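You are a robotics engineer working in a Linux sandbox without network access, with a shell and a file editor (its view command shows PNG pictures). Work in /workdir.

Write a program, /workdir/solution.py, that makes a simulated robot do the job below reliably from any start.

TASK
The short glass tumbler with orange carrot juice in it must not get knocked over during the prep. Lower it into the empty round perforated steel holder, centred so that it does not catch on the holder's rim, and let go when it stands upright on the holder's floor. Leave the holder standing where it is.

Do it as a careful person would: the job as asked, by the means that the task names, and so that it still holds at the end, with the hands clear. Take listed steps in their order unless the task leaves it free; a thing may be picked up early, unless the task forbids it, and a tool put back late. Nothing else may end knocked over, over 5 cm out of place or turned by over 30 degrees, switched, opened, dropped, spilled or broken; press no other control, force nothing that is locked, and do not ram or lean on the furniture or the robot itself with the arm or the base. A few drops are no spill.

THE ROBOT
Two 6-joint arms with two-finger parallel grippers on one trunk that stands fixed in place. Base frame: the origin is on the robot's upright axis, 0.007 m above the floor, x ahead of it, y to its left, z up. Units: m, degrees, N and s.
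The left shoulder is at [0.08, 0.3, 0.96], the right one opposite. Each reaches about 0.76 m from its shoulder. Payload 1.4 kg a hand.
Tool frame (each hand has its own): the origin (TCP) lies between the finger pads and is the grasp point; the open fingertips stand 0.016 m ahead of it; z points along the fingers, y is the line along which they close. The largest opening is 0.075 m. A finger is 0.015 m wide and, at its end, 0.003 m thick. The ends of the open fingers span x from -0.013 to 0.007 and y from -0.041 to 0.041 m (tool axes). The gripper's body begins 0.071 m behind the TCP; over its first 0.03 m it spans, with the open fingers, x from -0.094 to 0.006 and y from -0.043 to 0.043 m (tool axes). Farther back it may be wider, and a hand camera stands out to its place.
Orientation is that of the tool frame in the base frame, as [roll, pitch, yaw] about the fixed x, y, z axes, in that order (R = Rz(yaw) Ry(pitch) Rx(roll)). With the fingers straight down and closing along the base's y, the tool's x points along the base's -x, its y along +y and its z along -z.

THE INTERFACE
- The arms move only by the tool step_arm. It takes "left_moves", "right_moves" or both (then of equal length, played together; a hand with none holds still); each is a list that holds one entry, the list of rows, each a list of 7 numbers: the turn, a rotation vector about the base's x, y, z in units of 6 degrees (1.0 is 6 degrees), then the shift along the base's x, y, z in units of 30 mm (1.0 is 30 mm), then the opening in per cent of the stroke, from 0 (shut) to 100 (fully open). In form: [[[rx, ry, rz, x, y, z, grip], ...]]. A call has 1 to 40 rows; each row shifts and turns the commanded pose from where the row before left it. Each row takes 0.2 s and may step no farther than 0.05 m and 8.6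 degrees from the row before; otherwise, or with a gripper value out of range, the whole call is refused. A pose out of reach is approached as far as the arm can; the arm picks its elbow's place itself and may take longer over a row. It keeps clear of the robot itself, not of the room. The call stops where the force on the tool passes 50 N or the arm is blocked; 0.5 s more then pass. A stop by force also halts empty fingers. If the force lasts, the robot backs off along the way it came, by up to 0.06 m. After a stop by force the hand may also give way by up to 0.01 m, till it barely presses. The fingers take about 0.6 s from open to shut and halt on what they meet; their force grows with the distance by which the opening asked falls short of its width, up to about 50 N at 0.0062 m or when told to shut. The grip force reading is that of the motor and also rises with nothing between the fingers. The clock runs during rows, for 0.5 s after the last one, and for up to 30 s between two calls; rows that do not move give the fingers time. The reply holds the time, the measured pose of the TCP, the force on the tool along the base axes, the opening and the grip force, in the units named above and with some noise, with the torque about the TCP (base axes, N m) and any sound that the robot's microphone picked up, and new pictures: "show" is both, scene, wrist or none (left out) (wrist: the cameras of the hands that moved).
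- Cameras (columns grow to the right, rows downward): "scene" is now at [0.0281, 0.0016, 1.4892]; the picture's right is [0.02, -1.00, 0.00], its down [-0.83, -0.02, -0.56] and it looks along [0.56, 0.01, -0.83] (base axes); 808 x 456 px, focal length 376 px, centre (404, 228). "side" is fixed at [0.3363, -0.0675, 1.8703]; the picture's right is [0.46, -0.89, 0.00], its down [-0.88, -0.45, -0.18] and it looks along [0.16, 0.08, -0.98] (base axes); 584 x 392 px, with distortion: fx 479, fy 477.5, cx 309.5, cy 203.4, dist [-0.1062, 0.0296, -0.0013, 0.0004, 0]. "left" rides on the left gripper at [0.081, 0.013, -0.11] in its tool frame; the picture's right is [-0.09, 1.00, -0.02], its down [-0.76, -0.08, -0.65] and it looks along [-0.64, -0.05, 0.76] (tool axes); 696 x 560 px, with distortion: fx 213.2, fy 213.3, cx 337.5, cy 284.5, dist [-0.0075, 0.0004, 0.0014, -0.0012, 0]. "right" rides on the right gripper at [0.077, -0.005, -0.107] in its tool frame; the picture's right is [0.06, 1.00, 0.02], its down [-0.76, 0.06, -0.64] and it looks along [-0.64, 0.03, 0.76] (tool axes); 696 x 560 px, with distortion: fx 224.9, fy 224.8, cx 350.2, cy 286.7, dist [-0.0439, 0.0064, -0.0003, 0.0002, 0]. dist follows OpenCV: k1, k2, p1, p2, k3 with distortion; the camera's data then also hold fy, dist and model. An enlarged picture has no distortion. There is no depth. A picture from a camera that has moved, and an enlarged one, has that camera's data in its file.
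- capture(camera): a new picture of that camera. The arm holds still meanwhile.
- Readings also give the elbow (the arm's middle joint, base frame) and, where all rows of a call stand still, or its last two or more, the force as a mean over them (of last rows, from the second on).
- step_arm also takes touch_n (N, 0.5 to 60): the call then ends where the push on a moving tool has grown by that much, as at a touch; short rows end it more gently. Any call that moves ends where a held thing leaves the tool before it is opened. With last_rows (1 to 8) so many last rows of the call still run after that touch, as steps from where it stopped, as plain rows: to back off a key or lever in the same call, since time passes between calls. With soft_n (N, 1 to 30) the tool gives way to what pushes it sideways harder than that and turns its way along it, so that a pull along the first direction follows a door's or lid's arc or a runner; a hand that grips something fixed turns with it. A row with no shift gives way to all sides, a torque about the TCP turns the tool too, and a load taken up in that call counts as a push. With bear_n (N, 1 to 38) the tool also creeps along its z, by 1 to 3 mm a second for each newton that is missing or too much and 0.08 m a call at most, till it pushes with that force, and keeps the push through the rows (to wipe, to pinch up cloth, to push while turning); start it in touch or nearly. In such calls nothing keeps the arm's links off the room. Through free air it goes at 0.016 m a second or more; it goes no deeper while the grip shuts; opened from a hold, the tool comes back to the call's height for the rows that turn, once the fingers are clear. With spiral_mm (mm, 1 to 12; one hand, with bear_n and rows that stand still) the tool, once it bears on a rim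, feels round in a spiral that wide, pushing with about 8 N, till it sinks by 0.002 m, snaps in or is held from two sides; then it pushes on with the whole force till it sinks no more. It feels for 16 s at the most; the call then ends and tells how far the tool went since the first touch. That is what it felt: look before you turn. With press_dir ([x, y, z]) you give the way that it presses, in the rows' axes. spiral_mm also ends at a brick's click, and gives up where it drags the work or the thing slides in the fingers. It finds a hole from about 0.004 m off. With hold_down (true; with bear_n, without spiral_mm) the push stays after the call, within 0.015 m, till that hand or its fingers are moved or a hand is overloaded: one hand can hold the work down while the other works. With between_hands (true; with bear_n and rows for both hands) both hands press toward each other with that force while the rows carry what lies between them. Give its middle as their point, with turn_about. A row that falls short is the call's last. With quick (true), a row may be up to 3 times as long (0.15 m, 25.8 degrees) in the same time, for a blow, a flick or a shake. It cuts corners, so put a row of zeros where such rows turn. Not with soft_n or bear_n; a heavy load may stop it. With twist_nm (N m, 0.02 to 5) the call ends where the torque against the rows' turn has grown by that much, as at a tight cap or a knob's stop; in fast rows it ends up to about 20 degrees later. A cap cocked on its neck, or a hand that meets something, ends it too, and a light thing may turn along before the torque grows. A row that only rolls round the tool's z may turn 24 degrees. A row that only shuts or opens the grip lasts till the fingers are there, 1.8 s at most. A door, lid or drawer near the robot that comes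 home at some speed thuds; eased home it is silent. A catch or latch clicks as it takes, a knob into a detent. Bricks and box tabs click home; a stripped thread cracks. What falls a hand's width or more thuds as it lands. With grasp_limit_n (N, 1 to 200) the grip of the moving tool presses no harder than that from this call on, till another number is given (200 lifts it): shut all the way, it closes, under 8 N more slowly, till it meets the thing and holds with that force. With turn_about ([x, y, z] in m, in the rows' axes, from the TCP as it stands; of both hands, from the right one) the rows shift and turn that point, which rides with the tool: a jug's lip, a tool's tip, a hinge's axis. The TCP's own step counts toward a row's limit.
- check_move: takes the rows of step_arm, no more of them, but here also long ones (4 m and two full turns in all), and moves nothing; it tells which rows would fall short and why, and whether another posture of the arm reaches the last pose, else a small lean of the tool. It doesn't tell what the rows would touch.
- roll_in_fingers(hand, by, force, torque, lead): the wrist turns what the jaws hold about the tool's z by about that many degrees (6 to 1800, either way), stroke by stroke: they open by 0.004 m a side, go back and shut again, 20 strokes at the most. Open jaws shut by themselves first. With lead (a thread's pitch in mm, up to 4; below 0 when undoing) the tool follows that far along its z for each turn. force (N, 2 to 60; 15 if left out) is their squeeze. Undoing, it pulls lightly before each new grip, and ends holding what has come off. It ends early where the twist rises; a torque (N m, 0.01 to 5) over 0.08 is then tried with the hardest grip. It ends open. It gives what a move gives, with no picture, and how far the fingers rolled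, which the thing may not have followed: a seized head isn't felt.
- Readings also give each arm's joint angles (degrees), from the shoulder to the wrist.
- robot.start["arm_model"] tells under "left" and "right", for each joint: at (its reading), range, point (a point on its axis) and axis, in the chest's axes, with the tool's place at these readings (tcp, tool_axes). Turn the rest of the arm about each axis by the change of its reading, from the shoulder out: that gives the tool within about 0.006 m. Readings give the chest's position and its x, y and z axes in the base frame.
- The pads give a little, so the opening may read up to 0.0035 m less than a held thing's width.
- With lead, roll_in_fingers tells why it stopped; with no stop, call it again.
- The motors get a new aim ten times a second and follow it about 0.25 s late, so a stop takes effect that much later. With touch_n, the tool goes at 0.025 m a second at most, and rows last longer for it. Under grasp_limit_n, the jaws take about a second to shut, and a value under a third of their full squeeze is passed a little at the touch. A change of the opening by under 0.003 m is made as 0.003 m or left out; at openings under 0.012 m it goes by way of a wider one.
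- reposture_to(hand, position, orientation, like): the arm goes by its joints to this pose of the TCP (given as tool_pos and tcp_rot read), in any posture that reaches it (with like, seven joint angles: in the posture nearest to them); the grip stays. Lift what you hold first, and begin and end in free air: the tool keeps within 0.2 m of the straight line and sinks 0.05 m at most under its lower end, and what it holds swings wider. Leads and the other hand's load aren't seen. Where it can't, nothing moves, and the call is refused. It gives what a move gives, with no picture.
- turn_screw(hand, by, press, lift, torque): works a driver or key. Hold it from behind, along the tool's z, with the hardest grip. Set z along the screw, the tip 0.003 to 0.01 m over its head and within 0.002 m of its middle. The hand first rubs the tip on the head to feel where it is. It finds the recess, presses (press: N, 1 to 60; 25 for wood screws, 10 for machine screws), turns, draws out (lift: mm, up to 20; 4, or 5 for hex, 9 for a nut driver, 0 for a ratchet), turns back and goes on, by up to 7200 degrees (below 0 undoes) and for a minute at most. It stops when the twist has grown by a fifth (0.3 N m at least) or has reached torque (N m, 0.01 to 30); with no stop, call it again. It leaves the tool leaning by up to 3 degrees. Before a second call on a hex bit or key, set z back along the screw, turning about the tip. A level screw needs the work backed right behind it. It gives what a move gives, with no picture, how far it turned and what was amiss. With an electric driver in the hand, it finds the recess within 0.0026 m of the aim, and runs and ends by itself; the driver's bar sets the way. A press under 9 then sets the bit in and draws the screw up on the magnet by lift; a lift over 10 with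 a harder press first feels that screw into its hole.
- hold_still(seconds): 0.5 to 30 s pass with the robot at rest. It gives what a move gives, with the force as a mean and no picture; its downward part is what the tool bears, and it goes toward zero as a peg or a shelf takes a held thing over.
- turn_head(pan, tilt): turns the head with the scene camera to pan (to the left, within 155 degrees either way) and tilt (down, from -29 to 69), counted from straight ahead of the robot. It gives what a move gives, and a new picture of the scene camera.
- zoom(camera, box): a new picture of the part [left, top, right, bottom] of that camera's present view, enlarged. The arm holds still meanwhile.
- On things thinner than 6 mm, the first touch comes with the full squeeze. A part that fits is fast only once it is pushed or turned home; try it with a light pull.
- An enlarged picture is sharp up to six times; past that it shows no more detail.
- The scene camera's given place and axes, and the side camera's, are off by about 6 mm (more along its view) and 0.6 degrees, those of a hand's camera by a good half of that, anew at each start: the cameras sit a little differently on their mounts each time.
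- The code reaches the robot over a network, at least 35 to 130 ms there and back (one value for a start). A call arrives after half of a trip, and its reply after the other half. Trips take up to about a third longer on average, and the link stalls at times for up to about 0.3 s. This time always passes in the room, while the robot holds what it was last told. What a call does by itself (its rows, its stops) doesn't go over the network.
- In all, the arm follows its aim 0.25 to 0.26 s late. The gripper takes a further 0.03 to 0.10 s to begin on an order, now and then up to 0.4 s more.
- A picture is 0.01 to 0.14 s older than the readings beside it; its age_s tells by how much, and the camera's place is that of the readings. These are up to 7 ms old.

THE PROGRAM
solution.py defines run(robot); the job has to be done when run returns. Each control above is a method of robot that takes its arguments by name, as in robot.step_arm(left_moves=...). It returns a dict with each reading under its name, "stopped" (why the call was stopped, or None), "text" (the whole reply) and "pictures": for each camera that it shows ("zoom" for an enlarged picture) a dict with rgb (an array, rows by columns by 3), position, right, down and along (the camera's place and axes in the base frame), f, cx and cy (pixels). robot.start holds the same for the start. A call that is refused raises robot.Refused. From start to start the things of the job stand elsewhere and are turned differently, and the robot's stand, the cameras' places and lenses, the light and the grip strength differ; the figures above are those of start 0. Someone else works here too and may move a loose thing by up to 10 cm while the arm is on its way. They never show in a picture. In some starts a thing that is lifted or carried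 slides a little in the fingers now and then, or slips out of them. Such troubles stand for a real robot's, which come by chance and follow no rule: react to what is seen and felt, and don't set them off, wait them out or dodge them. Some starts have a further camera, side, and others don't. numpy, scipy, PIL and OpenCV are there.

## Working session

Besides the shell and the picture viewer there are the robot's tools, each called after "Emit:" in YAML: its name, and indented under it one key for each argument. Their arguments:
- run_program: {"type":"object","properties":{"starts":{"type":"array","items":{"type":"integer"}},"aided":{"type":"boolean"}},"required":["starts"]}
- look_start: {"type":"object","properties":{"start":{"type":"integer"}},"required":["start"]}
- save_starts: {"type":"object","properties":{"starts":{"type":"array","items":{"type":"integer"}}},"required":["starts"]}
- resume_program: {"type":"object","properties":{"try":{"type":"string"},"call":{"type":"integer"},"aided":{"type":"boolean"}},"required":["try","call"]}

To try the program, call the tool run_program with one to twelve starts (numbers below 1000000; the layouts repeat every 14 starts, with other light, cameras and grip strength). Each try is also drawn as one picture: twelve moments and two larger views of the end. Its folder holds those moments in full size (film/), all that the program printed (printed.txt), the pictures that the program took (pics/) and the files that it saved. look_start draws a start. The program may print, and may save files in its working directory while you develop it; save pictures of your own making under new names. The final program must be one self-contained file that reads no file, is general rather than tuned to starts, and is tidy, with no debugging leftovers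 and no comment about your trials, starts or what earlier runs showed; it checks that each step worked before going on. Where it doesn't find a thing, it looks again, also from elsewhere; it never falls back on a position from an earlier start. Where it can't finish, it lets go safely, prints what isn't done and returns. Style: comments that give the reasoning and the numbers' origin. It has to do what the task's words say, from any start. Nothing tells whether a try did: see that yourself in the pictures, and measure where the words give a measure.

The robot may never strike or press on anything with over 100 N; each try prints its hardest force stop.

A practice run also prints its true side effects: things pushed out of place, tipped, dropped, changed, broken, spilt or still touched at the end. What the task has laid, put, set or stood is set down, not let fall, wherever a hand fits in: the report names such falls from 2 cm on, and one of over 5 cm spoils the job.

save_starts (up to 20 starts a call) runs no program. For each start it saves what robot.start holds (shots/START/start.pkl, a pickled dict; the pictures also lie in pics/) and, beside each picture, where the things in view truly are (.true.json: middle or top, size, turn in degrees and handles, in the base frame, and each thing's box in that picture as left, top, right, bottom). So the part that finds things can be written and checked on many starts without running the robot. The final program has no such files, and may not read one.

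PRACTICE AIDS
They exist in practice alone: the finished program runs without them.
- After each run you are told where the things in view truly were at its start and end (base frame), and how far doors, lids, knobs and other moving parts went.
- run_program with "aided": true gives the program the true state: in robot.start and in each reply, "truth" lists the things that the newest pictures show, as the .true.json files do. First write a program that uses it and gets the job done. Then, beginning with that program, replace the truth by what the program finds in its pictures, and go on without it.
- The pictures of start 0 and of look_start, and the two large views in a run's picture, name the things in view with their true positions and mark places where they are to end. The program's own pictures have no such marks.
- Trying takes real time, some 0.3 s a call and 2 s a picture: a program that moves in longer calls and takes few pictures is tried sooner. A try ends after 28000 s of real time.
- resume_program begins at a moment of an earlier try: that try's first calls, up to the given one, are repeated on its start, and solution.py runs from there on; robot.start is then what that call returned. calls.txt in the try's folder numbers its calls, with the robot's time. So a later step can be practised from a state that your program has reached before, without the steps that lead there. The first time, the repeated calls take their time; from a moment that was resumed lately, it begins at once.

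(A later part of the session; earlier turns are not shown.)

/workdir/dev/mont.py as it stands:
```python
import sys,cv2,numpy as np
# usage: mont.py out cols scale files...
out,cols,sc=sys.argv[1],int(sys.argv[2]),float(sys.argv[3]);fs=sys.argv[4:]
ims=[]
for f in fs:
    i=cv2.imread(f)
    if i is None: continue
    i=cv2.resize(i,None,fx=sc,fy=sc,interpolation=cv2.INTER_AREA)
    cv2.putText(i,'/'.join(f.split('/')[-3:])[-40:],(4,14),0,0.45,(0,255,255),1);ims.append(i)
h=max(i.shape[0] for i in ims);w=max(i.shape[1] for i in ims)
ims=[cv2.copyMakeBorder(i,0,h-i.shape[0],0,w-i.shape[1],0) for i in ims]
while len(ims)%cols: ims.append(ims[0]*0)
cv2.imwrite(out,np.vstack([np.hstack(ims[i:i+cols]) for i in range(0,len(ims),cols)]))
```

View /workdir/my/plan.png

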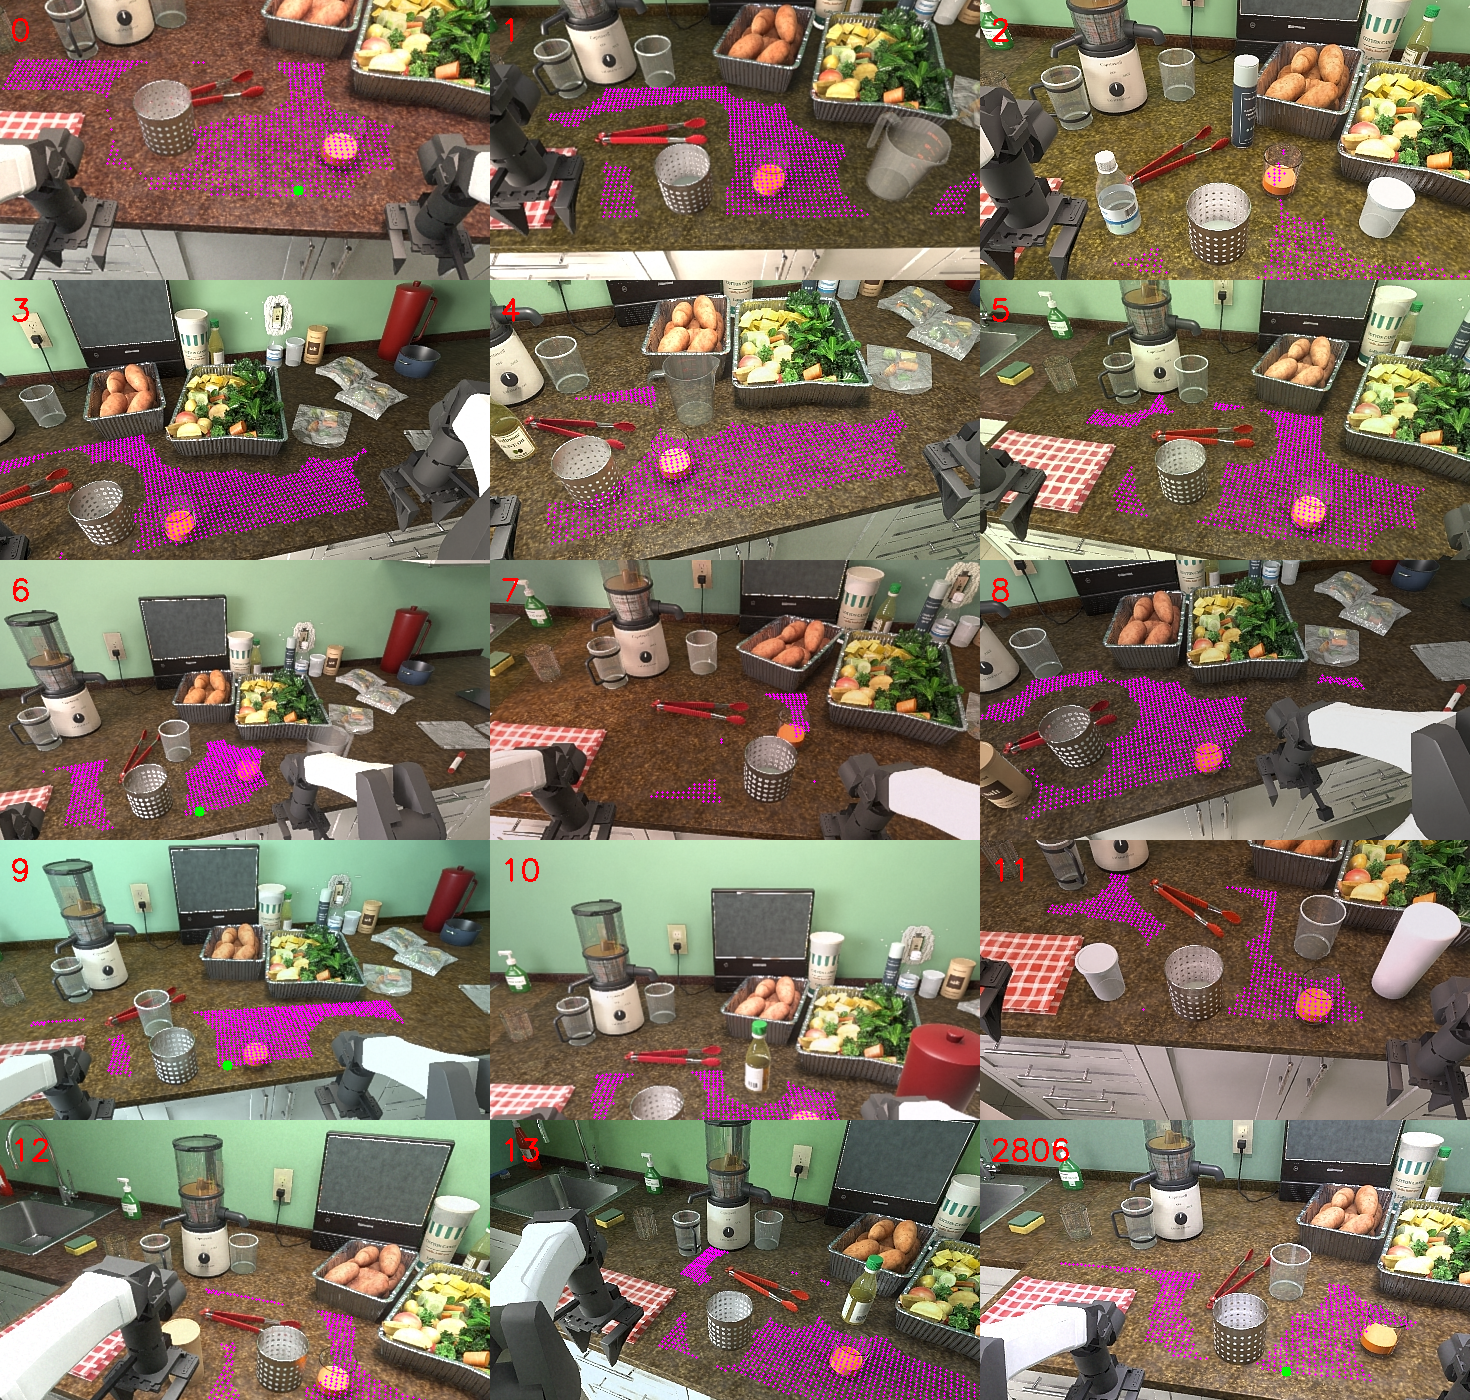

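Emit:
run_program:
  starts: [9,0,6,2,7,12]
  aided: true

```text
start 9: the program ran to its end; ended at 198 s after 181 calls; force stops 0; side effects: none; picture: runs/012_start9/film.png
truly, at the start (base frame, m): tumbler middle [0.628, -0.109, 0.955], turned -132.0 degrees; cutlery holder top [0.609, 0.107, 0.911], turned 14.0 degrees; steel cutlery holder middle [0.609, 0.107, 0.962], turned 14.0 degrees; tea towel middle [0.649, 0.549, 0.912], its own corners [[0.55, 0.372, 0.91], [0.554, 0.374, 0.912], [0.553, 0.381, 0.913], [0.552, 0.386, 0.915]], 26% lying open; pulp cup middle [0.796, 0.179, 0.966], turned -143.0 degrees; second prep counter cupboard door middle [0.619, -0.361, 0.514], turned to 0.0 degrees (shut 0.0, open 94.0)
truly, at the end (base frame, m): tumbler middle [0.611, 0.096, 0.959], turned -128.0 degrees; cutlery holder top [0.614, 0.106, 0.911], turned 13.0 degrees; tea towel middle [0.649, 0.549, 0.912], its own corners [[0.55, 0.372, 0.91], [0.554, 0.374, 0.912], [0.553, 0.381, 0.913], [0.552, 0.386, 0.915]], 26% lying open
truly, parts that move: second prep counter cupboard door turns from 0 (shut) to 94 (open) degrees: 0 at the start, 0 to 0 on the way, 0 at the end
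Not done: the glass is not in the holder, because the glass is nowhere to be seen
 | T g-h [ -3. -10.  -3.] tilt 0 g [0.611, 0.096, 0.959] h [0.614, 0.106]

start 0: the program ran to its end; ended at 146 s after 107 calls; force stops 0; side effects: none; picture: runs/012_start0/film.png
truly, at the start (base frame, m): tumbler middle [0.546, -0.18, 0.949], turned -161.0 degrees; cutlery holder top [0.595, 0.172, 0.906], turned -146.0 degrees; steel cutlery holder middle [0.595, 0.172, 0.956], turned -146.0 degrees; tea towel middle [0.551, 0.541, 0.906], its own corners [[0.432, 0.378, 0.904], [0.436, 0.38, 0.906], [0.435, 0.386, 0.907], [0.436, 0.391, 0.909]], 26% lying open; second prep counter cupboard door middle [0.411, -0.358, 0.509], turned to 0.0 degrees (shut 0.0, open 94.0); spinach leaf middle [0.69, -0.444, 0.981], turned -127.0 degrees; carrot chunk middle [0.699, -0.447, 0.968], turned -112.0 degrees; spinach leaf middle [0.673, -0.497, 0.985], turned -115.0 degrees; apple piece middle [0.73, -0.286, 0.992], turned -101.0 degrees; kale sprig middle [0.731, -0.365, 0.977], turned -76.0 degrees; kale sprig middle [0.681, -0.519, 0.969], turned -80.0 degrees
truly, at the end (base frame, m): tumbler middle [0.599, 0.168, 0.953], turned -112.0 degrees; cutlery holder top [0.595, 0.172, 0.906], turned -146.0 degrees; tea towel middle [0.551, 0.541, 0.906], its own corners [[0.432, 0.378, 0.904], [0.436, 0.38, 0.906], [0.435, 0.386, 0.907], [0.436, 0.391, 0.909]], 26% lying open; spinach leaf middle [0.673, -0.497, 0.985], turned -115.0 degrees; spinach leaf middle [0.69, -0.444, 0.981], turned -127.0 degrees; kale sprig middle [0.681, -0.519, 0.969], turned -80.0 degrees
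truly, parts that move: second prep counter cupboard door turns from 0 (shut) to 94 (open) degrees: 0 at the start, 0 to 0 on the way, 0 at the end; juicer dial turns from 0 (shut) to 60 (open) degrees: 0 at the start, 0 to 0 on the way, 0 at the end; juicer auger turns from 0 (shut) to 360 (open) degrees: 0 at the start, 0 to 0 on the way, 0 at the end; top left prep counter drawer slides from 0 (shut) to 825 (open) mm: 0 at the start, 0 to 0 on the way, 0 at the end
Done: the glass stands in the holder.
 | T g-h [ 4. -4. -3.] tilt 0 g [0.599, 0.168, 0.953] h [0.595, 0.172]

start 6: the program ran to its end; ended at 276 s after 192 calls; force stops 0; side effects: none; picture: runs/012_start6/film.png
truly, at the start (base frame, m): tumbler middle [0.658, -0.226, 0.965], turned -161.0 degrees; cutlery holder top [0.613, 0.07, 0.922], turned -116.0 degrees; measuring jug middle [0.617, -0.473, 0.992], turned -81.0 degrees; steel cutlery holder middle [0.613, 0.07, 0.972], turned -116.0 degrees; tea towel middle [0.663, 0.523, 0.922], its own corners [[0.543, 0.361, 0.92], [0.548, 0.362, 0.922], [0.547, 0.369, 0.923], [0.547, 0.374, 0.925]], 26% lying open; second prep counter cupboard door middle [0.521, -0.375, 0.524], turned to 0.0 degrees (shut 0.0, open 94.0)
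truly, at the end (base frame, m): tumbler middle [0.616, 0.076, 0.969], turned -104.0 degrees; cutlery holder top [0.616, 0.066, 0.922], turned -118.0 degrees; measuring jug middle [0.617, -0.473, 0.992], turned -81.0 degrees; tea towel middle [0.663, 0.523, 0.922], its own corners [[0.543, 0.361, 0.92], [0.548, 0.362, 0.922], [0.547, 0.369, 0.923], [0.547, 0.374, 0.925]], 26% lying open
truly, parts that move: second prep counter cupboard door turns from 0 (shut) to 94 (open) degrees: 0 at the start, 0 to 0 on the way, 0 at the end
Starting over: the holder is no longer where it was seen
Done: the glass stands in the holder.
 | T g-h [ 0. 10. -3.] tilt 0 g [0.616, 0.076, 0.969] h [0.616, 0.066]

start 2: the program ran to its end; ended at 101 s after 74 calls; force stops 0; side effects: none; picture: runs/012_start2/film.png
truly, at the start (base frame, m): tumbler middle [0.625, -0.076, 0.966], turned -39.0 degrees; cutlery holder top [0.467, 0.044, 0.922], turned 142.0 degrees; water bottle middle [0.498, 0.236, 1.007], turned -149.0 degrees; white bottle cap middle [0.498, 0.236, 1.089], turned -149.0 degrees; steel cutlery holder middle [0.467, 0.044, 0.973], turned 142.0 degrees; tea towel middle [0.508, 0.572, 0.923], its own corners [[0.382, 0.414, 0.921], [0.387, 0.415, 0.922], [0.386, 0.422, 0.924], [0.387, 0.427, 0.926]], 26% lying open; deli tub lid middle [0.53, -0.269, 1.012], turned 12.0 degrees; spinach leaf middle [0.592, -0.47, 1.001], turned -117.0 degrees; small deli tub middle [0.53, -0.269, 0.966], turned 12.0 degrees; kale sprig middle [0.599, -0.492, 0.986], turned -82.0 degrees; spinach leaf middle [0.61, -0.417, 0.999], turned -134.0 degrees; carrot chunk middle [0.619, -0.421, 0.986], turned -115.0 degrees; kale sprig middle [0.635, -0.489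, 1.011], turned 169.0 degrees; kale sprig middle [0.629, -0.461, 0.964], turned 60.0 degrees; carrot chunk middle [0.648, -0.402, 0.996], turned -110.0 degrees; tongs middle [0.703, 0.168, 0.935], turned -44.0 degrees
truly, at the end (base frame, m): tumbler middle [0.467, 0.052, 0.97], turned -19.0 degrees; white bottle cap middle [0.498, 0.236, 1.089], turned -149.0 degrees; deli tub lid middle [0.53, -0.269, 1.012], turned 12.0 degrees; water bottle middle [0.498, 0.236, 1.007], turned -149.0 degrees; spinach leaf middle [0.592, -0.47, 1.001], turned -117.0 degrees; tea towel middle [0.508, 0.572, 0.923], its own corners [[0.382, 0.414, 0.921], [0.387, 0.415, 0.922], [0.386, 0.422, 0.924], [0.387, 0.427, 0.926]], 26% lying open; small deli tub middle [0.53, -0.269, 0.966], turned 12.0 degrees; spinach leaf middle [0.61, -0.417, 0.999], turned -134.0 degrees; kale sprig middle [0.599, -0.492, 0.986], turned -82.0 degrees; carrot chunk middle [0.619, -0.421, 0.986], turned -115.0 degrees; kale sprig middle [0.635, -0.489, 1.011], turned 169.0 degrees; carrot chunk middle [0.648, -0.402, 0.996], turned -110.0 degrees; kale sprig middle [0.629, -0.461, 0.964], turned 60.0 degrees; kale sprig middle [0.654, -0.34, 0.994], turned -77.0 degrees; kale sprig middle [0.661, -0.368, 0.972], turned -150.0 degrees; apple piece middle [0.656, -0.261, 1.008], turned -104.0 degrees
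Done: the glass stands in the holder.
 | T g-h [ 0.  7. -3.] tilt 0 g [0.467, 0.052, 0.97] h [0.467, 0.045]

start 7: the program ran to its end; ended at 90 s after 68 calls; force stops 0; side effects: none; picture: runs/012_start7/film.png
truly, at the start (base frame, m): tumbler middle [0.642, -0.15, 0.951], turned 14.0 degrees; cutlery holder top [0.496, -0.08, 0.908], turned -138.0 degrees; steel cutlery holder middle [0.496, -0.08, 0.958], turned -138.0 degrees; tea towel middle [0.573, 0.52, 0.908], its own corners [[0.446, 0.363, 0.906], [0.451, 0.364, 0.908], [0.45, 0.371, 0.909], [0.451, 0.376, 0.911]], 26% lying open; second prep counter cupboard door middle [0.39, -0.371, 0.511], turned to 0.0 degrees (shut 0.0, open 94.0); apple piece middle [0.712, -0.315, 0.994], turned -104.0 degrees; spinach leaf middle [0.665, -0.47, 0.985], turned -135.0 degrees; apple piece middle [0.733, -0.29, 0.947], turned 121.0 degrees; kale sprig middle [0.71, -0.393, 0.979], turned -78.0 degrees; carrot chunk middle [0.673, -0.474, 0.971], turned -116.0 degrees
truly, at the end (base frame, m): tumbler middle [0.496, -0.076, 0.955], turned 32.0 degrees; cutlery holder top [0.496, -0.081, 0.908], turned -138.0 degrees; tea towel middle [0.573, 0.52, 0.908], its own corners [[0.446, 0.363, 0.906], [0.451, 0.364, 0.908], [0.45, 0.371, 0.909], [0.451, 0.376, 0.911]], 26% lying open; spinach leaf middle [0.645, -0.522, 0.987], turned -119.0 degrees; spinach leaf middle [0.665, -0.47, 0.985], turned -135.0 degrees; kale sprig middle [0.653, -0.545, 0.971], turned -83.0 degrees; carrot chunk middle [0.673, -0.474, 0.971], turned -116.0 degrees; kale sprig middle [0.688, -0.543, 0.997], turned 169.0 degrees; carrot chunk middle [0.703, -0.455, 0.982], turned -110.0 degrees; kale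 sprig middle [0.683, -0.514, 0.949], turned 60.0 degrees
truly, parts that move: second prep counter cupboard door turns from 0 (shut) to 94 (open) degrees: 0 at the start, 0 to 0 on the way, 0 at the end
Done: the glass stands in the holder.
 | T g-h [ 0.  5. -3.] tilt 0 g [0.496, -0.076, 0.955] h [0.496, -0.081]

start 12: the program ran to its end; ended at 121 s after 112 calls; force stops 0; side effects: none; picture: runs/012_start12/film.png
truly, at the start (base frame, m): tumbler middle [0.568, 0.004, 0.96], turned 103.0 degrees; cutlery holder top [0.566, 0.124, 0.917], turned 88.0 degrees; salt lid middle [0.498, 0.332, 1.049], turned 81.0 degrees; salt canister middle [0.498, 0.332, 0.981], turned 81.0 degrees; steel cutlery holder middle [0.566, 0.124, 0.967], turned 88.0 degrees; marker pen middle [0.358, -0.763, 0.923], turned -63.0 degrees; spinach leaf middle [0.628, -0.35, 0.996], turned -116.0 degrees; kale sprig middle [0.635, -0.373, 0.98], turned -82.0 degrees; tongs middle [0.724, 0.244, 0.929], turned -90.0 degrees; spinach leaf middle [0.646, -0.298, 0.992], turned -129.0 degrees; kale sprig middle [0.671, -0.369, 1.005], turned 170.0 degrees; carrot chunk middle [0.654, -0.301, 0.978], turned -114.0 degrees
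truly, at the end (base frame, m): tumbler middle [0.572, 0.128, 0.964], turned 118.0 degrees; salt lid middle [0.498, 0.332, 1.049], turned 81.0 degrees; salt canister middle [0.498, 0.332, 0.981], turned 81.0 degrees; spinach leaf middle [0.628, -0.35, 0.996], turned -116.0 degrees; kale sprig middle [0.635, -0.373, 0.98], turned -82.0 degrees; tea towel middle [0.529, 0.69, 0.917], its own corners [[0.405, 0.53, 0.915], [0.41, 0.531, 0.917], [0.409, 0.538, 0.918], [0.41, 0.543, 0.92]], 26% lying open; marker pen middle [0.358, -0.763, 0.923], turned -63.0 degrees; kale sprig middle [0.671, -0.369, 1.005], turned 170.0 degrees; spinach leaf middle [0.646, -0.298, 0.992], turned -129.0 degrees; carrot chunk middle [0.654, -0.301, 0.978], turned -114.0 degrees; kale sprig middle [0.665, -0.341, 0.958], turned 61.0 degrees; carrot chunk middle [0.682, -0.281, 0.99], turned -108.0 degrees
Not done: the glass is not in the holder, because the holder is nowhere to be seen
 | T g-h [ 7.  5. -3.] tilt 0 g [0.572, 0.128, 0.964] h [0.565, 0.123]
```

```bash
cd /workdir && cat > dev/sum.sh <<'E'
for d in "$@"; do echo "== $d"; grep -E '^## (plan|take|sight_both|stand|let_go|back_off)|survey_|find_' $d/log.txt | sed -E 's/shift \[[^]]*\] skew \[[^]]*\]//; s/ g \[[^]]*\]//; s/ da \[.*//; s/ +/ /g' | cut -c1-170; done
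E
sh dev/sum.sh runs/012_start9 runs/012_start12 runs/012_start6
```

```text
== runs/012_start9
 f003_find_holder S sc 0.45 seen 1.00 d [ 18.9 -2.5 -13.1]
 f004_find_holder S sc 0.73 seen 1.00 d [ 2.2 0.7 -4.4]
 f005_survey_glass S sc 0.20 seen 0.51 d [-19.5 -9.2 14. ]
 f006_find_glass S sc 0.82 seen 1.00 d [ 8.1 -1.3 -4.1]
## plan right [606. -24. 996.9] glass [ 620.1 -103.3 996.9] holder [ 605.2 111.7 1010.6] | T g-h [ 19. -216. -7.] tilt 0 h [0.609, 0.107]
## take depth 20.1 lat 34.9 est g-h [ 14.7 -214.9 19.9] tilt 1.0 | T g-h [ 21. -215. 18.] tilt 0 h [0.609, 0.107]
## stand depth 20.5 lat 35.8 est g-h [ 2.5 -135. -5.8] tilt 0.9 | T g-h [ 6. -135. -6.] tilt 1 h [0.609, 0.107]
## let_go | T g-h [ 5. -136. -7.] tilt 0 h [0.609, 0.107]
 f017_find_holder S sc 0.48 seen 1.00 d [ 51.9 7.6 -34.9]
 f018_find_holder S sc 0.73 seen 1.00 d [ 2.5 0.7 -4.7]
 f019_survey_glass S sc 0.18 seen 0.37 d [-15.3 -9.1 10.2]
 f020_find_glass S sc 0.79 seen 1.00 d [ 5.7 -3. -2.3]
## plan left None glass [605.7 -24. 998.7] holder [ 605.5 111.7 1010.3] | T g-h [ 5. -136. -7.] tilt 0 h [0.609, 0.107]
## take depth 11.0 lat -36.4 est g-h [ -1. -134.5 21.1] tilt 0.5 | T g-h [ 4. -134. 18.] tilt 1 h [0.609, 0.107]
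## sight_both depth 11.2 lat -37.0 est g-h [ 4.8 -0.4 117.4] tilt 3.0 True | T g-h [ 4. 0. 119.] tilt 4 h [0.609, 0.107]
## sight_both depth 11.4 lat -37.0 est g-h [ -1. 0.7 115.1] tilt 0.7 True | T g-h [ -2. 1. 117.] tilt 2 h [0.609, 0.107]
## sight_both depth 10.9 lat -36.9 est g-h [ -0.6 0.1 104.8] tilt 0.2 True | T g-h [ -1. 1. 106.] tilt 2 h [0.609, 0.107]
## sight_both depth 10.3 lat -37.7 est g-h [ 0.4 0.6 69.7] tilt 1.2 True | T g-h [ 0. 1. 71.] tilt 1 h [0.609, 0.107]
## sight_both depth 10.3 lat -37.7 est g-h [ 2.2 -3.2 48. ] tilt 0.1 True | T g-h [ 2. -3. 49.] tilt 2 h [0.609, 0.107]
## sight_both depth 10.3 lat -37.7 est g-h [ 1.8 -10. 26.6] tilt 0.2 True | T g-h [ 3. -10. 27.] tilt 2 h [0.609, 0.107]
## sight_both depth 10.3 lat -37.7 est g-h [ 2.6 -9.8 6.5] tilt 0.5 True | T g-h [ 3. -11. 8.] tilt 2 h [0.609, 0.107]
## sight_both depth 10.3 lat -37.7 est g-h [-0.1 -7.8 -5.6] tilt 4.7 True | T g-h [ 3. -11. 0.] tilt 2 h [0.609, 0.107]
## stand depth 10.3 lat -37.7 est g-h [ 3.9 -10.4 -7.4] tilt 0.6 | T g-h [ 3. -12. 1.] tilt 8 h [0.613, 0.105]
## let_go | T g-h [ -3. -10. -3.] tilt 0 h [0.614, 0.106]
 f059_find_holder S sc 0.46 seen 1.00 d [ 39.9 4.1 -27. ]
 f060_find_holder S sc 0.22 seen 1.00 d [ 1. 2.2 -3.3]
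 f061_find_holder S sc 0.25 seen 1.00 d [ 3.7 -9. 18.8]
 f062_find_holder S sc 0.23 seen 1.00 d [ -6.7 -12.8 -5.5]
 f063_find_holder S sc 0.23 seen 1.00 d [ 3.7 -7.1 -3.6]
 f064_find_holder S sc 0.45 seen 1.00 d [ 41.2 4.1 -27.2]
 f065_find_holder S sc 0.23 seen 1.00 d [ -1.3 -15.6 -3.6]
 f066_find_holder S sc 0.25 seen 1.00 d [14.1 21.6 -8.4]
 f067_find_holder S sc 0.23 seen 1.00 d [ -2.6 -18.9 -3.4]
 f068_find_holder S sc 0.21 seen 1.00 d [ 9.1 20.6 12.7]
 f069_find_holder S sc 0.44 seen 1.00 d [ 35.1 3.1 -23. ]
 f070_find_holder S sc 0.23 seen 1.00 d [ 1.3 23.8 -0. ]
 f071_find_holder S sc 0.23 seen 1.00 d [ -1.2 -21.7 -5.1]
 f072_find_holder S sc 0.26 seen 1.00 d [ 25.5 21.4 -18.9]
 f073_find_holder S sc 0.26 seen 1.00 d [ -7. -13.3 3.3]
 f074_find_holder S sc 0.47 seen 1.00 d [ 49.2 6.8 -33.2]
 f075_find_holder S sc 0.23 seen 1.00 d [ 9. 21. -7.7]
 f076_find_holder S sc 0.23 seen 1.00 d [ 29.6 20.1 -11. ]
 f077_find_holder S sc 0.22 seen 1.00 d [ 8.9 -9.4 -4.5]
 f078_find_holder S sc 0.25 seen 1.00 d [ 0.7 -10.3 21.5]
 f079_find_holder W sc 0.37 seen 0.93 d [ 3.3 -24. 19.8]
 f080_find_holder W sc 0.17 seen 1.00 d [ 26.2 -10.1 -12.4]
 f081_find_holder W sc 0.32 seen 1.00 d [ 26.8 -32.7 -13.4]
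 f082_find_holder W sc 0.28 seen 0.78 d [ 5.9 -3.3 28.1]
 f083_find_holder W sc 0.55 seen 1.00 d [ 64.5 -25. -30.1]
 f084_survey_glass S sc 0.21 seen 0.40 d [12.5 13.6 -7.9]
 f085_find_glass S sc 0.26 seen 0.81 d [-36.4 17.2 39.9]
 f086_find_glass S sc 0.16 seen 0.77 d [ 8.1 6.1 37.1]
 f087_find_glass S sc 0.24 seen 1.00 d [15.5 12.8 11.7]
 f088_find_glass S sc 0.17 seen 1.00 d [22.2 13. 24.3]
 f089_find_glass S sc 0.14 seen 0.89 d [31.6 -3.1 24.1]
 f090_find_glass S sc 0.19 seen 0.63 d [-29. 29. 8.5]
 f091_find_glass S sc 0.26 seen 1.00 d [28.3 18.4 3.7]
 f092_find_glass S sc 0.15 seen 1.00 d [-2.6 19.3 34.1]
 f093_find_glass S sc 0.15 seen 1.00 d [12.6 -3.8 25.4]
 f094_find_glass S sc 0.15 seen 0.93 d [20.2 10.8 12.8]
 f095_find_glass S sc 0.19 seen 0.85 d [ 0.4 35. 10.5]
 f096_find_glass S sc 0.25 seen 1.00 d [37.1 20. -2.8]
 f097_find_glass S sc 0.17 seen 0.91 d [12.9 12.1 15. ]
 f098_find_glass S sc 0.16 seen 1.00 d [16. -7.1 21.7]
 f099_find_glass S sc 0.26 seen 1.00 d [16.7 -0.2 18.8]
 f100_find_glass S sc 0.20 seen 0.66 d [-19.3 26.7 8.8]
 f101_find_glass S sc 0.23 seen 1.00 d [46. 15.5 -4.8]
 f102_find_glass S sc 0.13 seen 0.56 d [31.1 18.9 19.2]
 f103_find_glass S sc 0.15 seen 0.93 d [36.8 6. 4.8]
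 f104_find_glass S sc 0.16 seen 0.91 d [13.8 12.7 23.9]
 f105_find_glass W sc 0.30 seen 0.39 d [ -4.7 7.6 -21. ]
 f106_find_glass W sc 0.21 seen 1.00 d [29.3 3.7 24.4]
 f107_find_glass W sc 0.24 seen 0.47 d [13.7 30.2 9.3]
 f108_find_glass W sc 0.36 seen 1.00 d [ 9. 12.2 31.4]
 f109_find_glass W sc 0.28 seen 0.42 d [ 42.5 -4.7 -19.9]
 f110_find_glass W sc 0.24 seen 0.47 d [-27.9 -9.7 -18.8]
 f111_find_glass W sc 0.25 seen 1.00 d [ 0. 23.6 15.9]
 f112_find_glass W sc 0.18 seen 0.71 d [ 32.3 3.6 -27.8]
 f113_find_glass W sc 0.18 seen 0.83 d [34. 16.4 20.8]
 f114_find_glass W sc 0.33 seen 0.66 d [15.3 13. -1. ]
== runs/012_start12
 f003_find_holder S sc 0.80 seen 1.00 d [-15.1 -5.4 13.4]
 f004_survey_glass S sc 0.25 seen 0.25 d [ -9.2 6.9 -10.8]
 f005_find_glass S sc 0.81 seen 1.00 d [-11.2 -2.2 16. ]
## plan left None glass [ 564.8 -2.2 1017. ] holder [ 566.9 117.6 1028.4] | T g-h [ 2. -120. -7.] tilt 0 h [0.566, 0.124]
## take depth 13.8 lat 36.6 est g-h [ -7.5 -117.3 18. ] tilt 3.7 | T g-h [ -4. -120. 14.] tilt 2 h [0.566, 0.124]
## sight_both depth 10.9 lat 37.3 est g-h [ 3. -3.5 113.1] tilt 3.4 True | T g-h [ 3. -4. 116.] tilt 4 h [0.566, 0.124]
## sight_both depth 8.0 lat 36.4 est g-h [ 0.1 2.2 110.2] tilt 5.6 True | T g-h [ -2. 2. 114.] tilt 3 h [0.566, 0.124]
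## sight_both depth 10.3 lat 37.2 est g-h [ -6. 1.5 114.9] tilt 1.6 True | T g-h [ -7. 1. 119.] tilt 3 h [0.566, 0.124]
## sight_both depth 9.9 lat 36.4 est g-h [ -0.3 1.5 114.2] tilt 4.8 True | T g-h [ -1. 1. 117.] tilt 3 h [0.566, 0.124]
## sight_both depth 12.1 lat 37.0 est g-h [ -3.7 0.7 105.2] tilt 2.5 True | T g-h [ -3. 1. 107.] tilt 2 h [0.566, 0.124]
## sight_both depth 12.2 lat 37.0 est g-h [-0.9 0.2 75.4] tilt 0.4 True | T g-h [ 0. 0. 76.] tilt 0 h [0.566, 0.124]
## sight_both depth 12.2 lat 37.0 est g-h [ 1.6 0.8 49.1] tilt 0.2 True | T g-h [ 3. 1. 50.] tilt 0 h [0.566, 0.124]
## sight_both depth 12.2 lat 37.0 est g-h [ 4.2 2.8 26.8] tilt 0.4 True | T g-h [ 6. 3. 28.] tilt 0 h [0.566, 0.124]
## sight_both depth 12.2 lat 37.0 est g-h [ 4.1 4.6 10.2] tilt 0.3 True | T g-h [ 6. 5. 11.] tilt 0 h [0.566, 0.124]
## sight_both depth 12.2 lat 37.0 est g-h [ 2.6 6. -0.2] tilt 0.4 True | T g-h [5. 5. 1.] tilt 1 h [0.566, 0.124]
## stand depth 12.2 lat 37.0 est g-h [ 2. 4.3 -5.2] tilt 0.1 | T g-h [ 5. 4. -2.] tilt 1 h [0.566, 0.124]
## let_go | T g-h [ 7. 5. -3.] tilt 0 h [0.565, 0.123]
 f053_find_holder S sc 0.38 seen 1.00 d [ 15.3 11.2 -16.2]
 f054_find_holder S sc 0.26 seen 1.00 d [-18.1 -17.1 -11.9]
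 f055_find_holder S sc 0.14 seen 1.00 d [ 19.4 -20.2 -9.5]
 f056_find_holder S sc 0.21 seen 1.00 d [ 32.6 14.6 -11.6]
 f057_find_holder S sc 0.25 seen 1.00 d [ 3.4 -26.3 20. ]
 f058_find_holder S sc 0.37 seen 1.00 d [-1. -1.8 3.2]
 f059_find_holder S sc 0.14 seen 1.00 d [ 15.5 -17.3 -9.9]
 f060_find_holder S sc 0.26 seen 1.00 d [ -9.8 -20.2 -17.1]
 f061_find_holder S sc 0.25 seen 1.00 d [ 11.3 -15.8 10.9]
 f062_find_holder S sc 0.23 seen 1.00 d [30.2 19.5 -1.2]
 f063_find_holder S sc 0.39 seen 1.00 d [ 33.4 5.8 -30.5]
 f064_find_holder S sc 0.26 seen 1.00 d [-16.3 -15.1 -9.8]
 f065_find_holder S sc 0.14 seen 1.00 d [-4.7 -3.5 8.2]
 f066_find_holder S sc 0.25 seen 1.00 d [24.6 15.3 -2.3]
 f067_find_holder S sc 0.21 seen 1.00 d [ 18.6 9. -13.7]
 f068_find_holder S sc 0.38 seen 1.00 d [ 17.4 12.9 -18.1]
 f069_find_holder S sc 0.27 seen 1.00 d [ -9.9 -19. -16.6]
 f070_find_holder S sc 0.14 seen 1.00 d [ 12.6 -17.8 -7.3]
 f071_find_holder S sc 0.24 seen 1.00 d [ 8.1 -18. 12.4]
 f072_find_holder S sc 0.18 seen 1.00 d [-12.2 10.2 1.2]
 f073_find_holder W sc 0.68 seen 1.00 d [ 19.1 4.2 -10.3]
 f074_find_holder W sc 0.27 seen 1.00 d [ 23.2 2.6 -13.6]
 f075_find_holder W sc 0.21 seen 1.00 d [-29.4 -22.6 4.1]
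 f076_find_holder W sc 0.25 seen 1.00 d [10.6 15. 3.7]
 f077_find_holder W sc 0.54 seen 1.00 d [-16.2 -6.5 -29.1]
 f078_find_holder W sc 0.27 seen 1.00 d [22.5 1.4 -6.7]
 f079_find_holder W sc 0.26 seen 1.00 d [ 16.2 -17.8 -9.5]
 f080_find_holder W sc 0.27 seen 1.00 d [ 48. 6.4 -16.4]
 f081_find_holder W sc 0.28 seen 1.00 d [32.8 3.2 -8.4]
 f082_find_holder W sc 0.24 seen 1.00 d [ 13.5 -19.6 -12. ]
== runs/012_start6
 f003_find_holder S sc 0.86 seen 1.00 d [-14.3 1.4 9.5]
 f004_survey_glass S sc 0.19 seen 0.38 d [-5.5 4.7 1.5]
 f005_find_glass S sc 0.77 seen 1.00 d [-2.1 -0.7 6.5]
## plan right [ 546. -48. 1007.5] glass [ 648.9 -222.7 1007.5] holder [ 606.7 70.4 1024.5] | T g-h [ 45. -296. -7.] tilt 0 h [0.613, 0.07]
## take depth 12.1 lat 34.0 est g-h [ 41.1 -296.9 15.8] tilt 6.7 | T g-h [ 43. -301. 21.] tilt 4 h [0.613, 0.07]
## stand depth 19.5 lat 34.9 est g-h [ -57. -115.5 -4.7] tilt 1.3 | T g-h [ -52. -116. -6.] tilt 1 h [0.613, 0.07]
## let_go | T g-h [ -52. -116. -7.] tilt 0 h [0.613, 0.07]
 f016_find_holder S sc 0.86 seen 1.00 d [-14.3 1.4 9.6]
 f017_survey_glass S sc 0.16 seen 0.31 d [ 1. -9.8 -6.5]
 f018_find_glass S sc 0.82 seen 1.00 d [-6.1 0.5 10.3]
## plan left None glass [ 551.9 -44.5 1011.3] holder [ 606.7 70.4 1024.6] | T g-h [ -52. -116. -7.] tilt 0 h [0.613, 0.07]
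## take depth 12.0 lat 38.2 est g-h [ -54.9 -117.4 14.2] tilt 9.0 | T g-h [ -54. -116. 14.] tilt 0 h [0.613, 0.07]
## sight_both depth 10.5 lat 38.6 est g-h [ 0.5 -1.5 123.4] tilt 6.4 True | T g-h [ -4. -1. 128.] tilt 12 h [0.613, 0.07]
## sight_both depth 10.9 lat 38.8 est g-h [ -3.4 1.1 115. ] tilt 7.6 True | T g-h [ -7. 1. 119.] tilt 10 h [0.613, 0.07]
## sight_both depth 10.2 lat 38.4 est g-h [ -3.3 2.4 101.9] tilt 6.3 True | T g-h [ -6. 3. 106.] tilt 9 h [0.613, 0.07]
## sight_both depth 10.8 lat 38.3 est g-h [-0. 1.1 73.7] tilt 1.1 True | T g-h [-3. 1. 77.] tilt 5 h [0.613, 0.07]
## sight_both depth 10.8 lat 38.3 est g-h [ 4.6 1.9 46.9] tilt 1.3 True | T g-h [ 2. 2. 50.] tilt 6 h [0.613, 0.07]
## sight_both depth 10.8 lat 38.3 est g-h [ 9.8 6.7 25.5] tilt 0.0 True | T g-h [ 7. 7. 29.] tilt 7 h [0.613, 0.07]
## sight_both depth 10.8 lat 38.3 est g-h [11.8 5.8 13.3] tilt 0.5 True | T g-h [ 9. 6. 16.] tilt 7 h [0.613, 0.07]
## sight_both depth 10.8 lat 38.3 est g-h [11.2 6.6 0.7] tilt 0.1 False | T g-h [9. 7. 3.] tilt 7 h [0.613, 0.07]
## stand depth 9.9 lat 39.5 est g-h [ -52.9 -114.6 -5.2] tilt 0.3 | T g-h [ -53. -116. -4.] tilt 5 h [0.614, 0.07]
## let_go | T g-h [ -52. -116. -7.] tilt 0 h [0.614, 0.07]
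## back_off | T g-h [ -52. -116. -7.] tilt 0 h [0.614, 0.07]
 f056_find_holder S sc 0.87 seen 1.00 d [-13.7 -4.2 9.8]
 f057_survey_glass S sc 0.16 seen 0.34 d [-3.9 -5.5 0.2]
 f058_find_glass S sc 0.81 seen 1.00 d [-5. 0.2 10.2]
## plan left None glass [ 553. -44.8 1011.2] holder [ 607.3 70.8 1024.8] | T g-h [ -52. -116. -7.] tilt 0 h [0.614, 0.07]
## take depth 11.5 lat 36.3 est g-h [ -54.2 -117.3 17.9] tilt 0.6 | T g-h [ -51. -117. 17.] tilt 1 h [0.614, 0.07]
## sight_both depth 12.0 lat 35.9 est g-h [ -7.4 -0.4 124.3] tilt 11.4 True | T g-h [ -7. 1. 126.] tilt 12 h [0.614, 0.07]
## sight_both depth 12.2 lat 36.3 est g-h [ -5.8 4.9 115.4] tilt 9.5 True | T g-h [ -6. 6. 117.] tilt 10 h [0.614, 0.07]
## sight_both depth 11.9 lat 36.2 est g-h [-4.3 5. 98. ] tilt 7.3 True | T g-h [-4. 6. 99.] tilt 8 h [0.614, 0.07]
## sight_both depth 10.1 lat 41.6 est g-h [ 6.7 0.5 63.9] tilt 2.6 True | T g-h [ 1. 0. 68.] tilt 5 h [0.614, 0.07]
## sight_both depth 10.1 lat 41.6 est g-h [ 4.3 4.7 48.4] tilt 0.3 True | T g-h [-2. 4. 52.] tilt 6 h [0.614, 0.07]
## sight_both depth 10.1 lat 41.6 est g-h [ 9.6 4.6 23.1] tilt 0.5 True | T g-h [ 3. 3. 26.] tilt 6 h [0.614, 0.07]
## sight_both depth 10.1 lat 41.6 est g-h [11.7 7.4 12.2] tilt 0.2 True | T g-h [ 6. 6. 15.] tilt 6 h [0.614, 0.07]
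## sight_both depth 10.1 lat 41.6 est g-h [ 9.2 6.8 -2.4] tilt 2.4 True | T g-h [7. 6. 4.] tilt 6 h [0.614, 0.07]
## stand depth 10.1 lat 41.6 est g-h [14.5 5.2 -5. ] tilt 1.1 | T g-h [9. 7. 2.] tilt 9 h [0.617, 0.068]
## let_go | T g-h [ 0. 10. -3.] tilt 0 h [0.616, 0.066]
 f097_find_holder S sc 0.25 seen 1.00 d [ -9. -21.2 29.3]
 f098_find_holder S sc 0.22 seen 1.00 d [ 2.5 -19.1 -17.2]
 f099_find_holder S sc 0.26 seen 1.00 d [ 31. -15.9 -19.7]
 f100_find_holder S sc 0.18 seen 1.00 d [ 6.8 -5.3 -7.2]
 f101_find_holder S sc 0.95 seen 1.00 d [-20.8 -2.8 10.1]
 f102_survey_glass S sc 1.04 seen 0.45 d [ 2.7 10.7 -2.3]
```

```bash
cd /workdir && grep -n -E 'sight_held|sight_glass_' runs/012_start6/log.txt | cut -c1-140; grep -A40 'plan left' runs/012_start6/log.txt | head -32 | cut -c1-200; python dev/mont.py my/m.png 3 0.7 runs/012_start6/f02[2-4]*.jpg $(ls runs/012_start6/f07[0-9]*held*.jpg) runs/012_start6/f01[1-4]*held*.jpg
```

```text
18:  f007_sight_glass_glass W sc 0.64 seen 1.00 d [ 7.9 -3.6  2.8] da [-0.3  1.9]
21:  f008_sight_glass_glass W sc 0.66 seen 0.81 d [ 0.5 -4.1  0.6] da [-0.8  1.7]
26:  f009_sight_glass_glass W sc 0.59 seen 1.00 d [ 0.4 -0.2  0.2] da [ 0.9 -0.1]
29:  f010_sight_glass_glass W sc 0.54 seen 1.00 d [ 5.8  2.9 -3.1] da [4.3 1.9]
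33:  f011_sight_glass_glass W sc 0.50 seen 1.00 d [-8.5 -5.5  1.5] da [-4.6 -3.2]
37:  f012_sight_glass_glass W sc 0.59 seen 1.00 d [ 8.   2.1 -1.3] da [4.5 2. ]
41:  f013_sight_held_glass W sc 0.47 seen 1.00 d [ 0.2 -4.5 -6.9] da [-3.7  0.7]
50:  f014_sight_held_glass W sc 0.55 seen 1.00 d [-1.1  0.3  6.4] da [0.7 2.4]
73:  f020_sight_glass_glass W sc 0.71 seen 1.00 d [ 9.9  1.3 -7. ] da [ 1.6 -0.9]
78:  f021_sight_glass_glass W sc 0.70 seen 0.74 d [4.  2.7 0.3] da [-0.2  0. ]
81:  f022_sight_glass_glass W sc 0.66 seen 0.77 d [ 0.9  1.2 -0.8] da [0.3 0.3]
85:  f023_sight_glass_glass W sc 0.59 seen 1.00 d [-1.3  0.1 -0.2] da [-1.1 -0.2]
88:  f024_sight_held_glass W sc 0.51 seen 1.00 d [ 6.9 -6.  -0.6] da [ 7.3 -4. ]
95:  f026_sight_held_glass W sc 0.57 seen 1.00 d [ 0.7  0.2 -1.5] da [-1.4  1. ]
102:  f030_sight_held_glass W sc 0.60 seen 1.00 d [-2.6  1.5 -0.3] da [-2.   1.7]
108:  f034_sight_held_glass W sc 0.62 seen 1.00 d [-0.8 -0.  -0.6] da [-0.7  0.1]
114:  f038_sight_held_glass W sc 0.61 seen 0.81 d [ 2.1 -1.1  0.3] da [ 2.5 -0.7]
120:  f042_sight_held_glass W sc 0.61 seen 0.53 d [-6.7  1.8 -0.6] da [-2.4  0.4]
126:  f046_sight_held_glass W sc 0.60 seen 0.46 d [3.7 1.3 0.1] da [-1.3  1.1]
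132:  f050_sight_held_glass W sc 0.00 seen 0.00 d [-6.8  1.2 -8.4] da [ 2.3 -0.8]
148:  f054_sight_held_glass W sc 0.57 seen 1.00 d [ 2.2 -0.1 -1.6] da [1.1 0.3]
172:  f060_sight_glass_glass W sc 0.73 seen 1.00 d [-8.8 -2.2  5.9] da [-2.2  1.6]
175:  f061_sight_glass_glass W sc 0.69 seen 0.74 d [ 4.8  0.8 -0.7] da [ 0.2 -0.1]
178:  f062_sight_glass_glass W sc 0.68 seen 0.76 d [1.2 1.6 0.1] da [0.1 0.1]
181:  f063_sight_glass_glass W sc 0.58 seen 1.00 d [-0.9  0.3  0.1] da [-0.4 -0.2]
184:  f064_sight_held_glass W sc 0.59 seen 1.00 d [-1.6 -1.6  0.6] da [ 0.  -0.2]
191:  f066_sight_held_glass W sc 0.58 seen 1.00 d [-0.5 -0.3 -0. ] da [0.1 0.6]
197:  f070_sight_held_glass W sc 0.59 seen 1.00 d [0.1 0.4 0. ] da [-0.1  0.4]
205:  f074_sight_held_glass W sc 0.61 seen 1.00 d [-0.1 -0.  -0.4] da [0.4 0. ]
213:  f078_sight_held_glass W sc 0.57 seen 0.79 d [12.3  0.1 -3. ] da [ 5.4 -0.3]
219:  f082_sight_held_glass W sc 0.58 seen 0.54 d [-0.4 -0.4 -0.1] da [-0.   0.1]
227:  f086_sight_held_glass W sc 0.60 seen 0.45 d [ 1.1 -1.3 -1. ] da [0.7 0.4]
234:  f090_sight_held_glass W sc 0.00 seen 0.00 d [ 4.3 -0.6 -8.8] da [ 4.5 -0.9]
240:  f094_sight_held_glass W sc 0.00 seen 0.00 d [0. 0. 0.] da [0. 0.]
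## plan left None glass [ 551.9  -44.5 1011.3] holder [ 606.7   70.4 1024.6]   | T g-h [ -52. -116.   -7.] tilt 0 g [0.561, -0.046, 0.965] h [0.613, 0.07]
mv l - [ 285  143 1161] tilt 40 miss [-4.8  1.2  5.8] w 30.2 t 102
mv l - [ 366   61 1134] tilt 31 miss [ 1.3  0.6 -1.9] w 30.2 t 104
mv l - [ 453  -22 1100] tilt 39 miss [-1.3 -0.4 -1.9] w 30.2 t 106
  f019_follow_glass S sc 0.65 seen 0.79 d [-0.3  0.3  0.2] da [ 0.3 -0.3]
  f020_sight_glass_glass W sc 0.71 seen 1.00 d [ 9.9  1.3 -7. ] da [ 1.6 -0.9]
## sight_glass shift [-12.4   0.1   3.6] skew [-0.9 -1.6]   | T g-h [ -52. -116.   -7.] tilt 0 g [0.561, -0.046, 0.965] h [0.613, 0.07]
mv l - [ 524  -71 1060] tilt 53 miss [ 2.8 -0.6  3. ] w 30.2 t 109
mv l - [ 524  -71 1060] tilt 53 miss [ 0.4 -1.1 -6.1] w 30.2 t 110
mv l - [ 524  -71 1060] tilt 53 miss [ 0.9  0.6 -4. ] w 30.2 t 112
  f021_sight_glass_glass W sc 0.70 seen 0.74 d [4.  2.7 0.3] da [-0.2  0. ]
## sight_glass shift [-16.3  -2.6   3.4] skew [-0.9 -1.4]   | T g-h [ -52. -116.   -7.] tilt 0 g [0.561, -0.046, 0.965] h [0.613, 0.07]
mv l - [ 524  -71 1040] tilt 51 miss [-0.8 -1.3  0.9] w 30.2 t 114
  f022_sight_glass_glass W sc 0.66 seen 0.77 d [ 0.9  1.2 -0.8] da [0.3 0.3]
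## sight_glass shift [-17.2  -3.9   4. ] skew [-0.7 -1.6]   | T g-h [ -52. -116.   -7.] tilt 0 g [0.561, -0.046, 0.965] h [0.613, 0.07]
mv l - [ 524  -71 1015] tilt 50 miss [-0.1 -0.8  5.8] w 30.2 t 116
mv l - [ 524  -71 1015] tilt 50 miss [-0.2  0.  -1.3] w 30.2 t 118
  f023_sight_glass_glass W sc 0.59 seen 1.00 d [-1.3  0.1 -0.2] da [-1.1 -0.2]
## sight_glass shift [-16.1  -4.    4.6] skew [-0.8 -0.8]   | T g-h [ -52. -116.   -7.] tilt 0 g [0.561, -0.046, 0.965] h [0.613, 0.07]
mv l T0.23 [ 525  -71 1039] tilt 50 miss [-1.5 -0.2 -2.8] w 4.6 t 122
  f024_sight_held_glass W sc 0.51 seen 1.00 d [ 6.9 -6.  -0.6] da [ 7.3 -4. ]
## take shift [-16.1  -4.    4.6] skew [-0.8 -0.8] depth 12.0 lat 38.2 est g-h [ -54.9 -117.4   14.2] tilt 9.0   | T g-h [ -54. -116.   14.] tilt 0 g [0.559, -0.046, 0.986] h [0.613, 0.07]
mv l L0.27 [ 510  -64 1088] tilt 58 miss [ 1.3  1.6 -3.4] w 4.6 t 124
mv l L0.27 [ 508  -62 1142] tilt 60 miss [ 1.   0.4 -0.5] w 4.4 t 126
mv l L0.27 [ 541   -9 1141] tilt 60 miss [-2.5  0.7  3.7] w 4.4 t 128
mv l L0.27 [ 574   44 1142] tilt 60 miss [-1.5 -0.9  3.6] w 4.4 t 130
  f025_follow_holder S sc 0.76 seen 0.79 d [ 0.   0.1 -0.1] da [-0.4 -0.7]
  f026_sight_held_glass W sc 0.57 seen 1.00 d [ 0.7  0.2 -1.5] da [-1.4  1. ]
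  f027_sight_both_glass S sc 0.74 seen 0.52 d [-5.2  0.8  0.1] da [-4.4  1.6]
  f028_sight_both_holder W sc 1.27 seen 0.15 d [-1.5  0.2  0.3] da [-0.1 -0.1]
## sight_both shift [-16.8  -3.7   1.8] skew [-1.6 -3.2] depth 10.5 lat 38.6 est g-h [  0.5  -1.5 123.4] tilt 6.4 True  | T g-h [ -4.  -1. 128.] tilt 12 g [0.609, 0.069, 1.1] h [0.613, 0.07]
mv l L0.27 [ 570   46 1132] tilt 61 miss [-0.8 -0.2 -2.7] w 4.4 t 133
```

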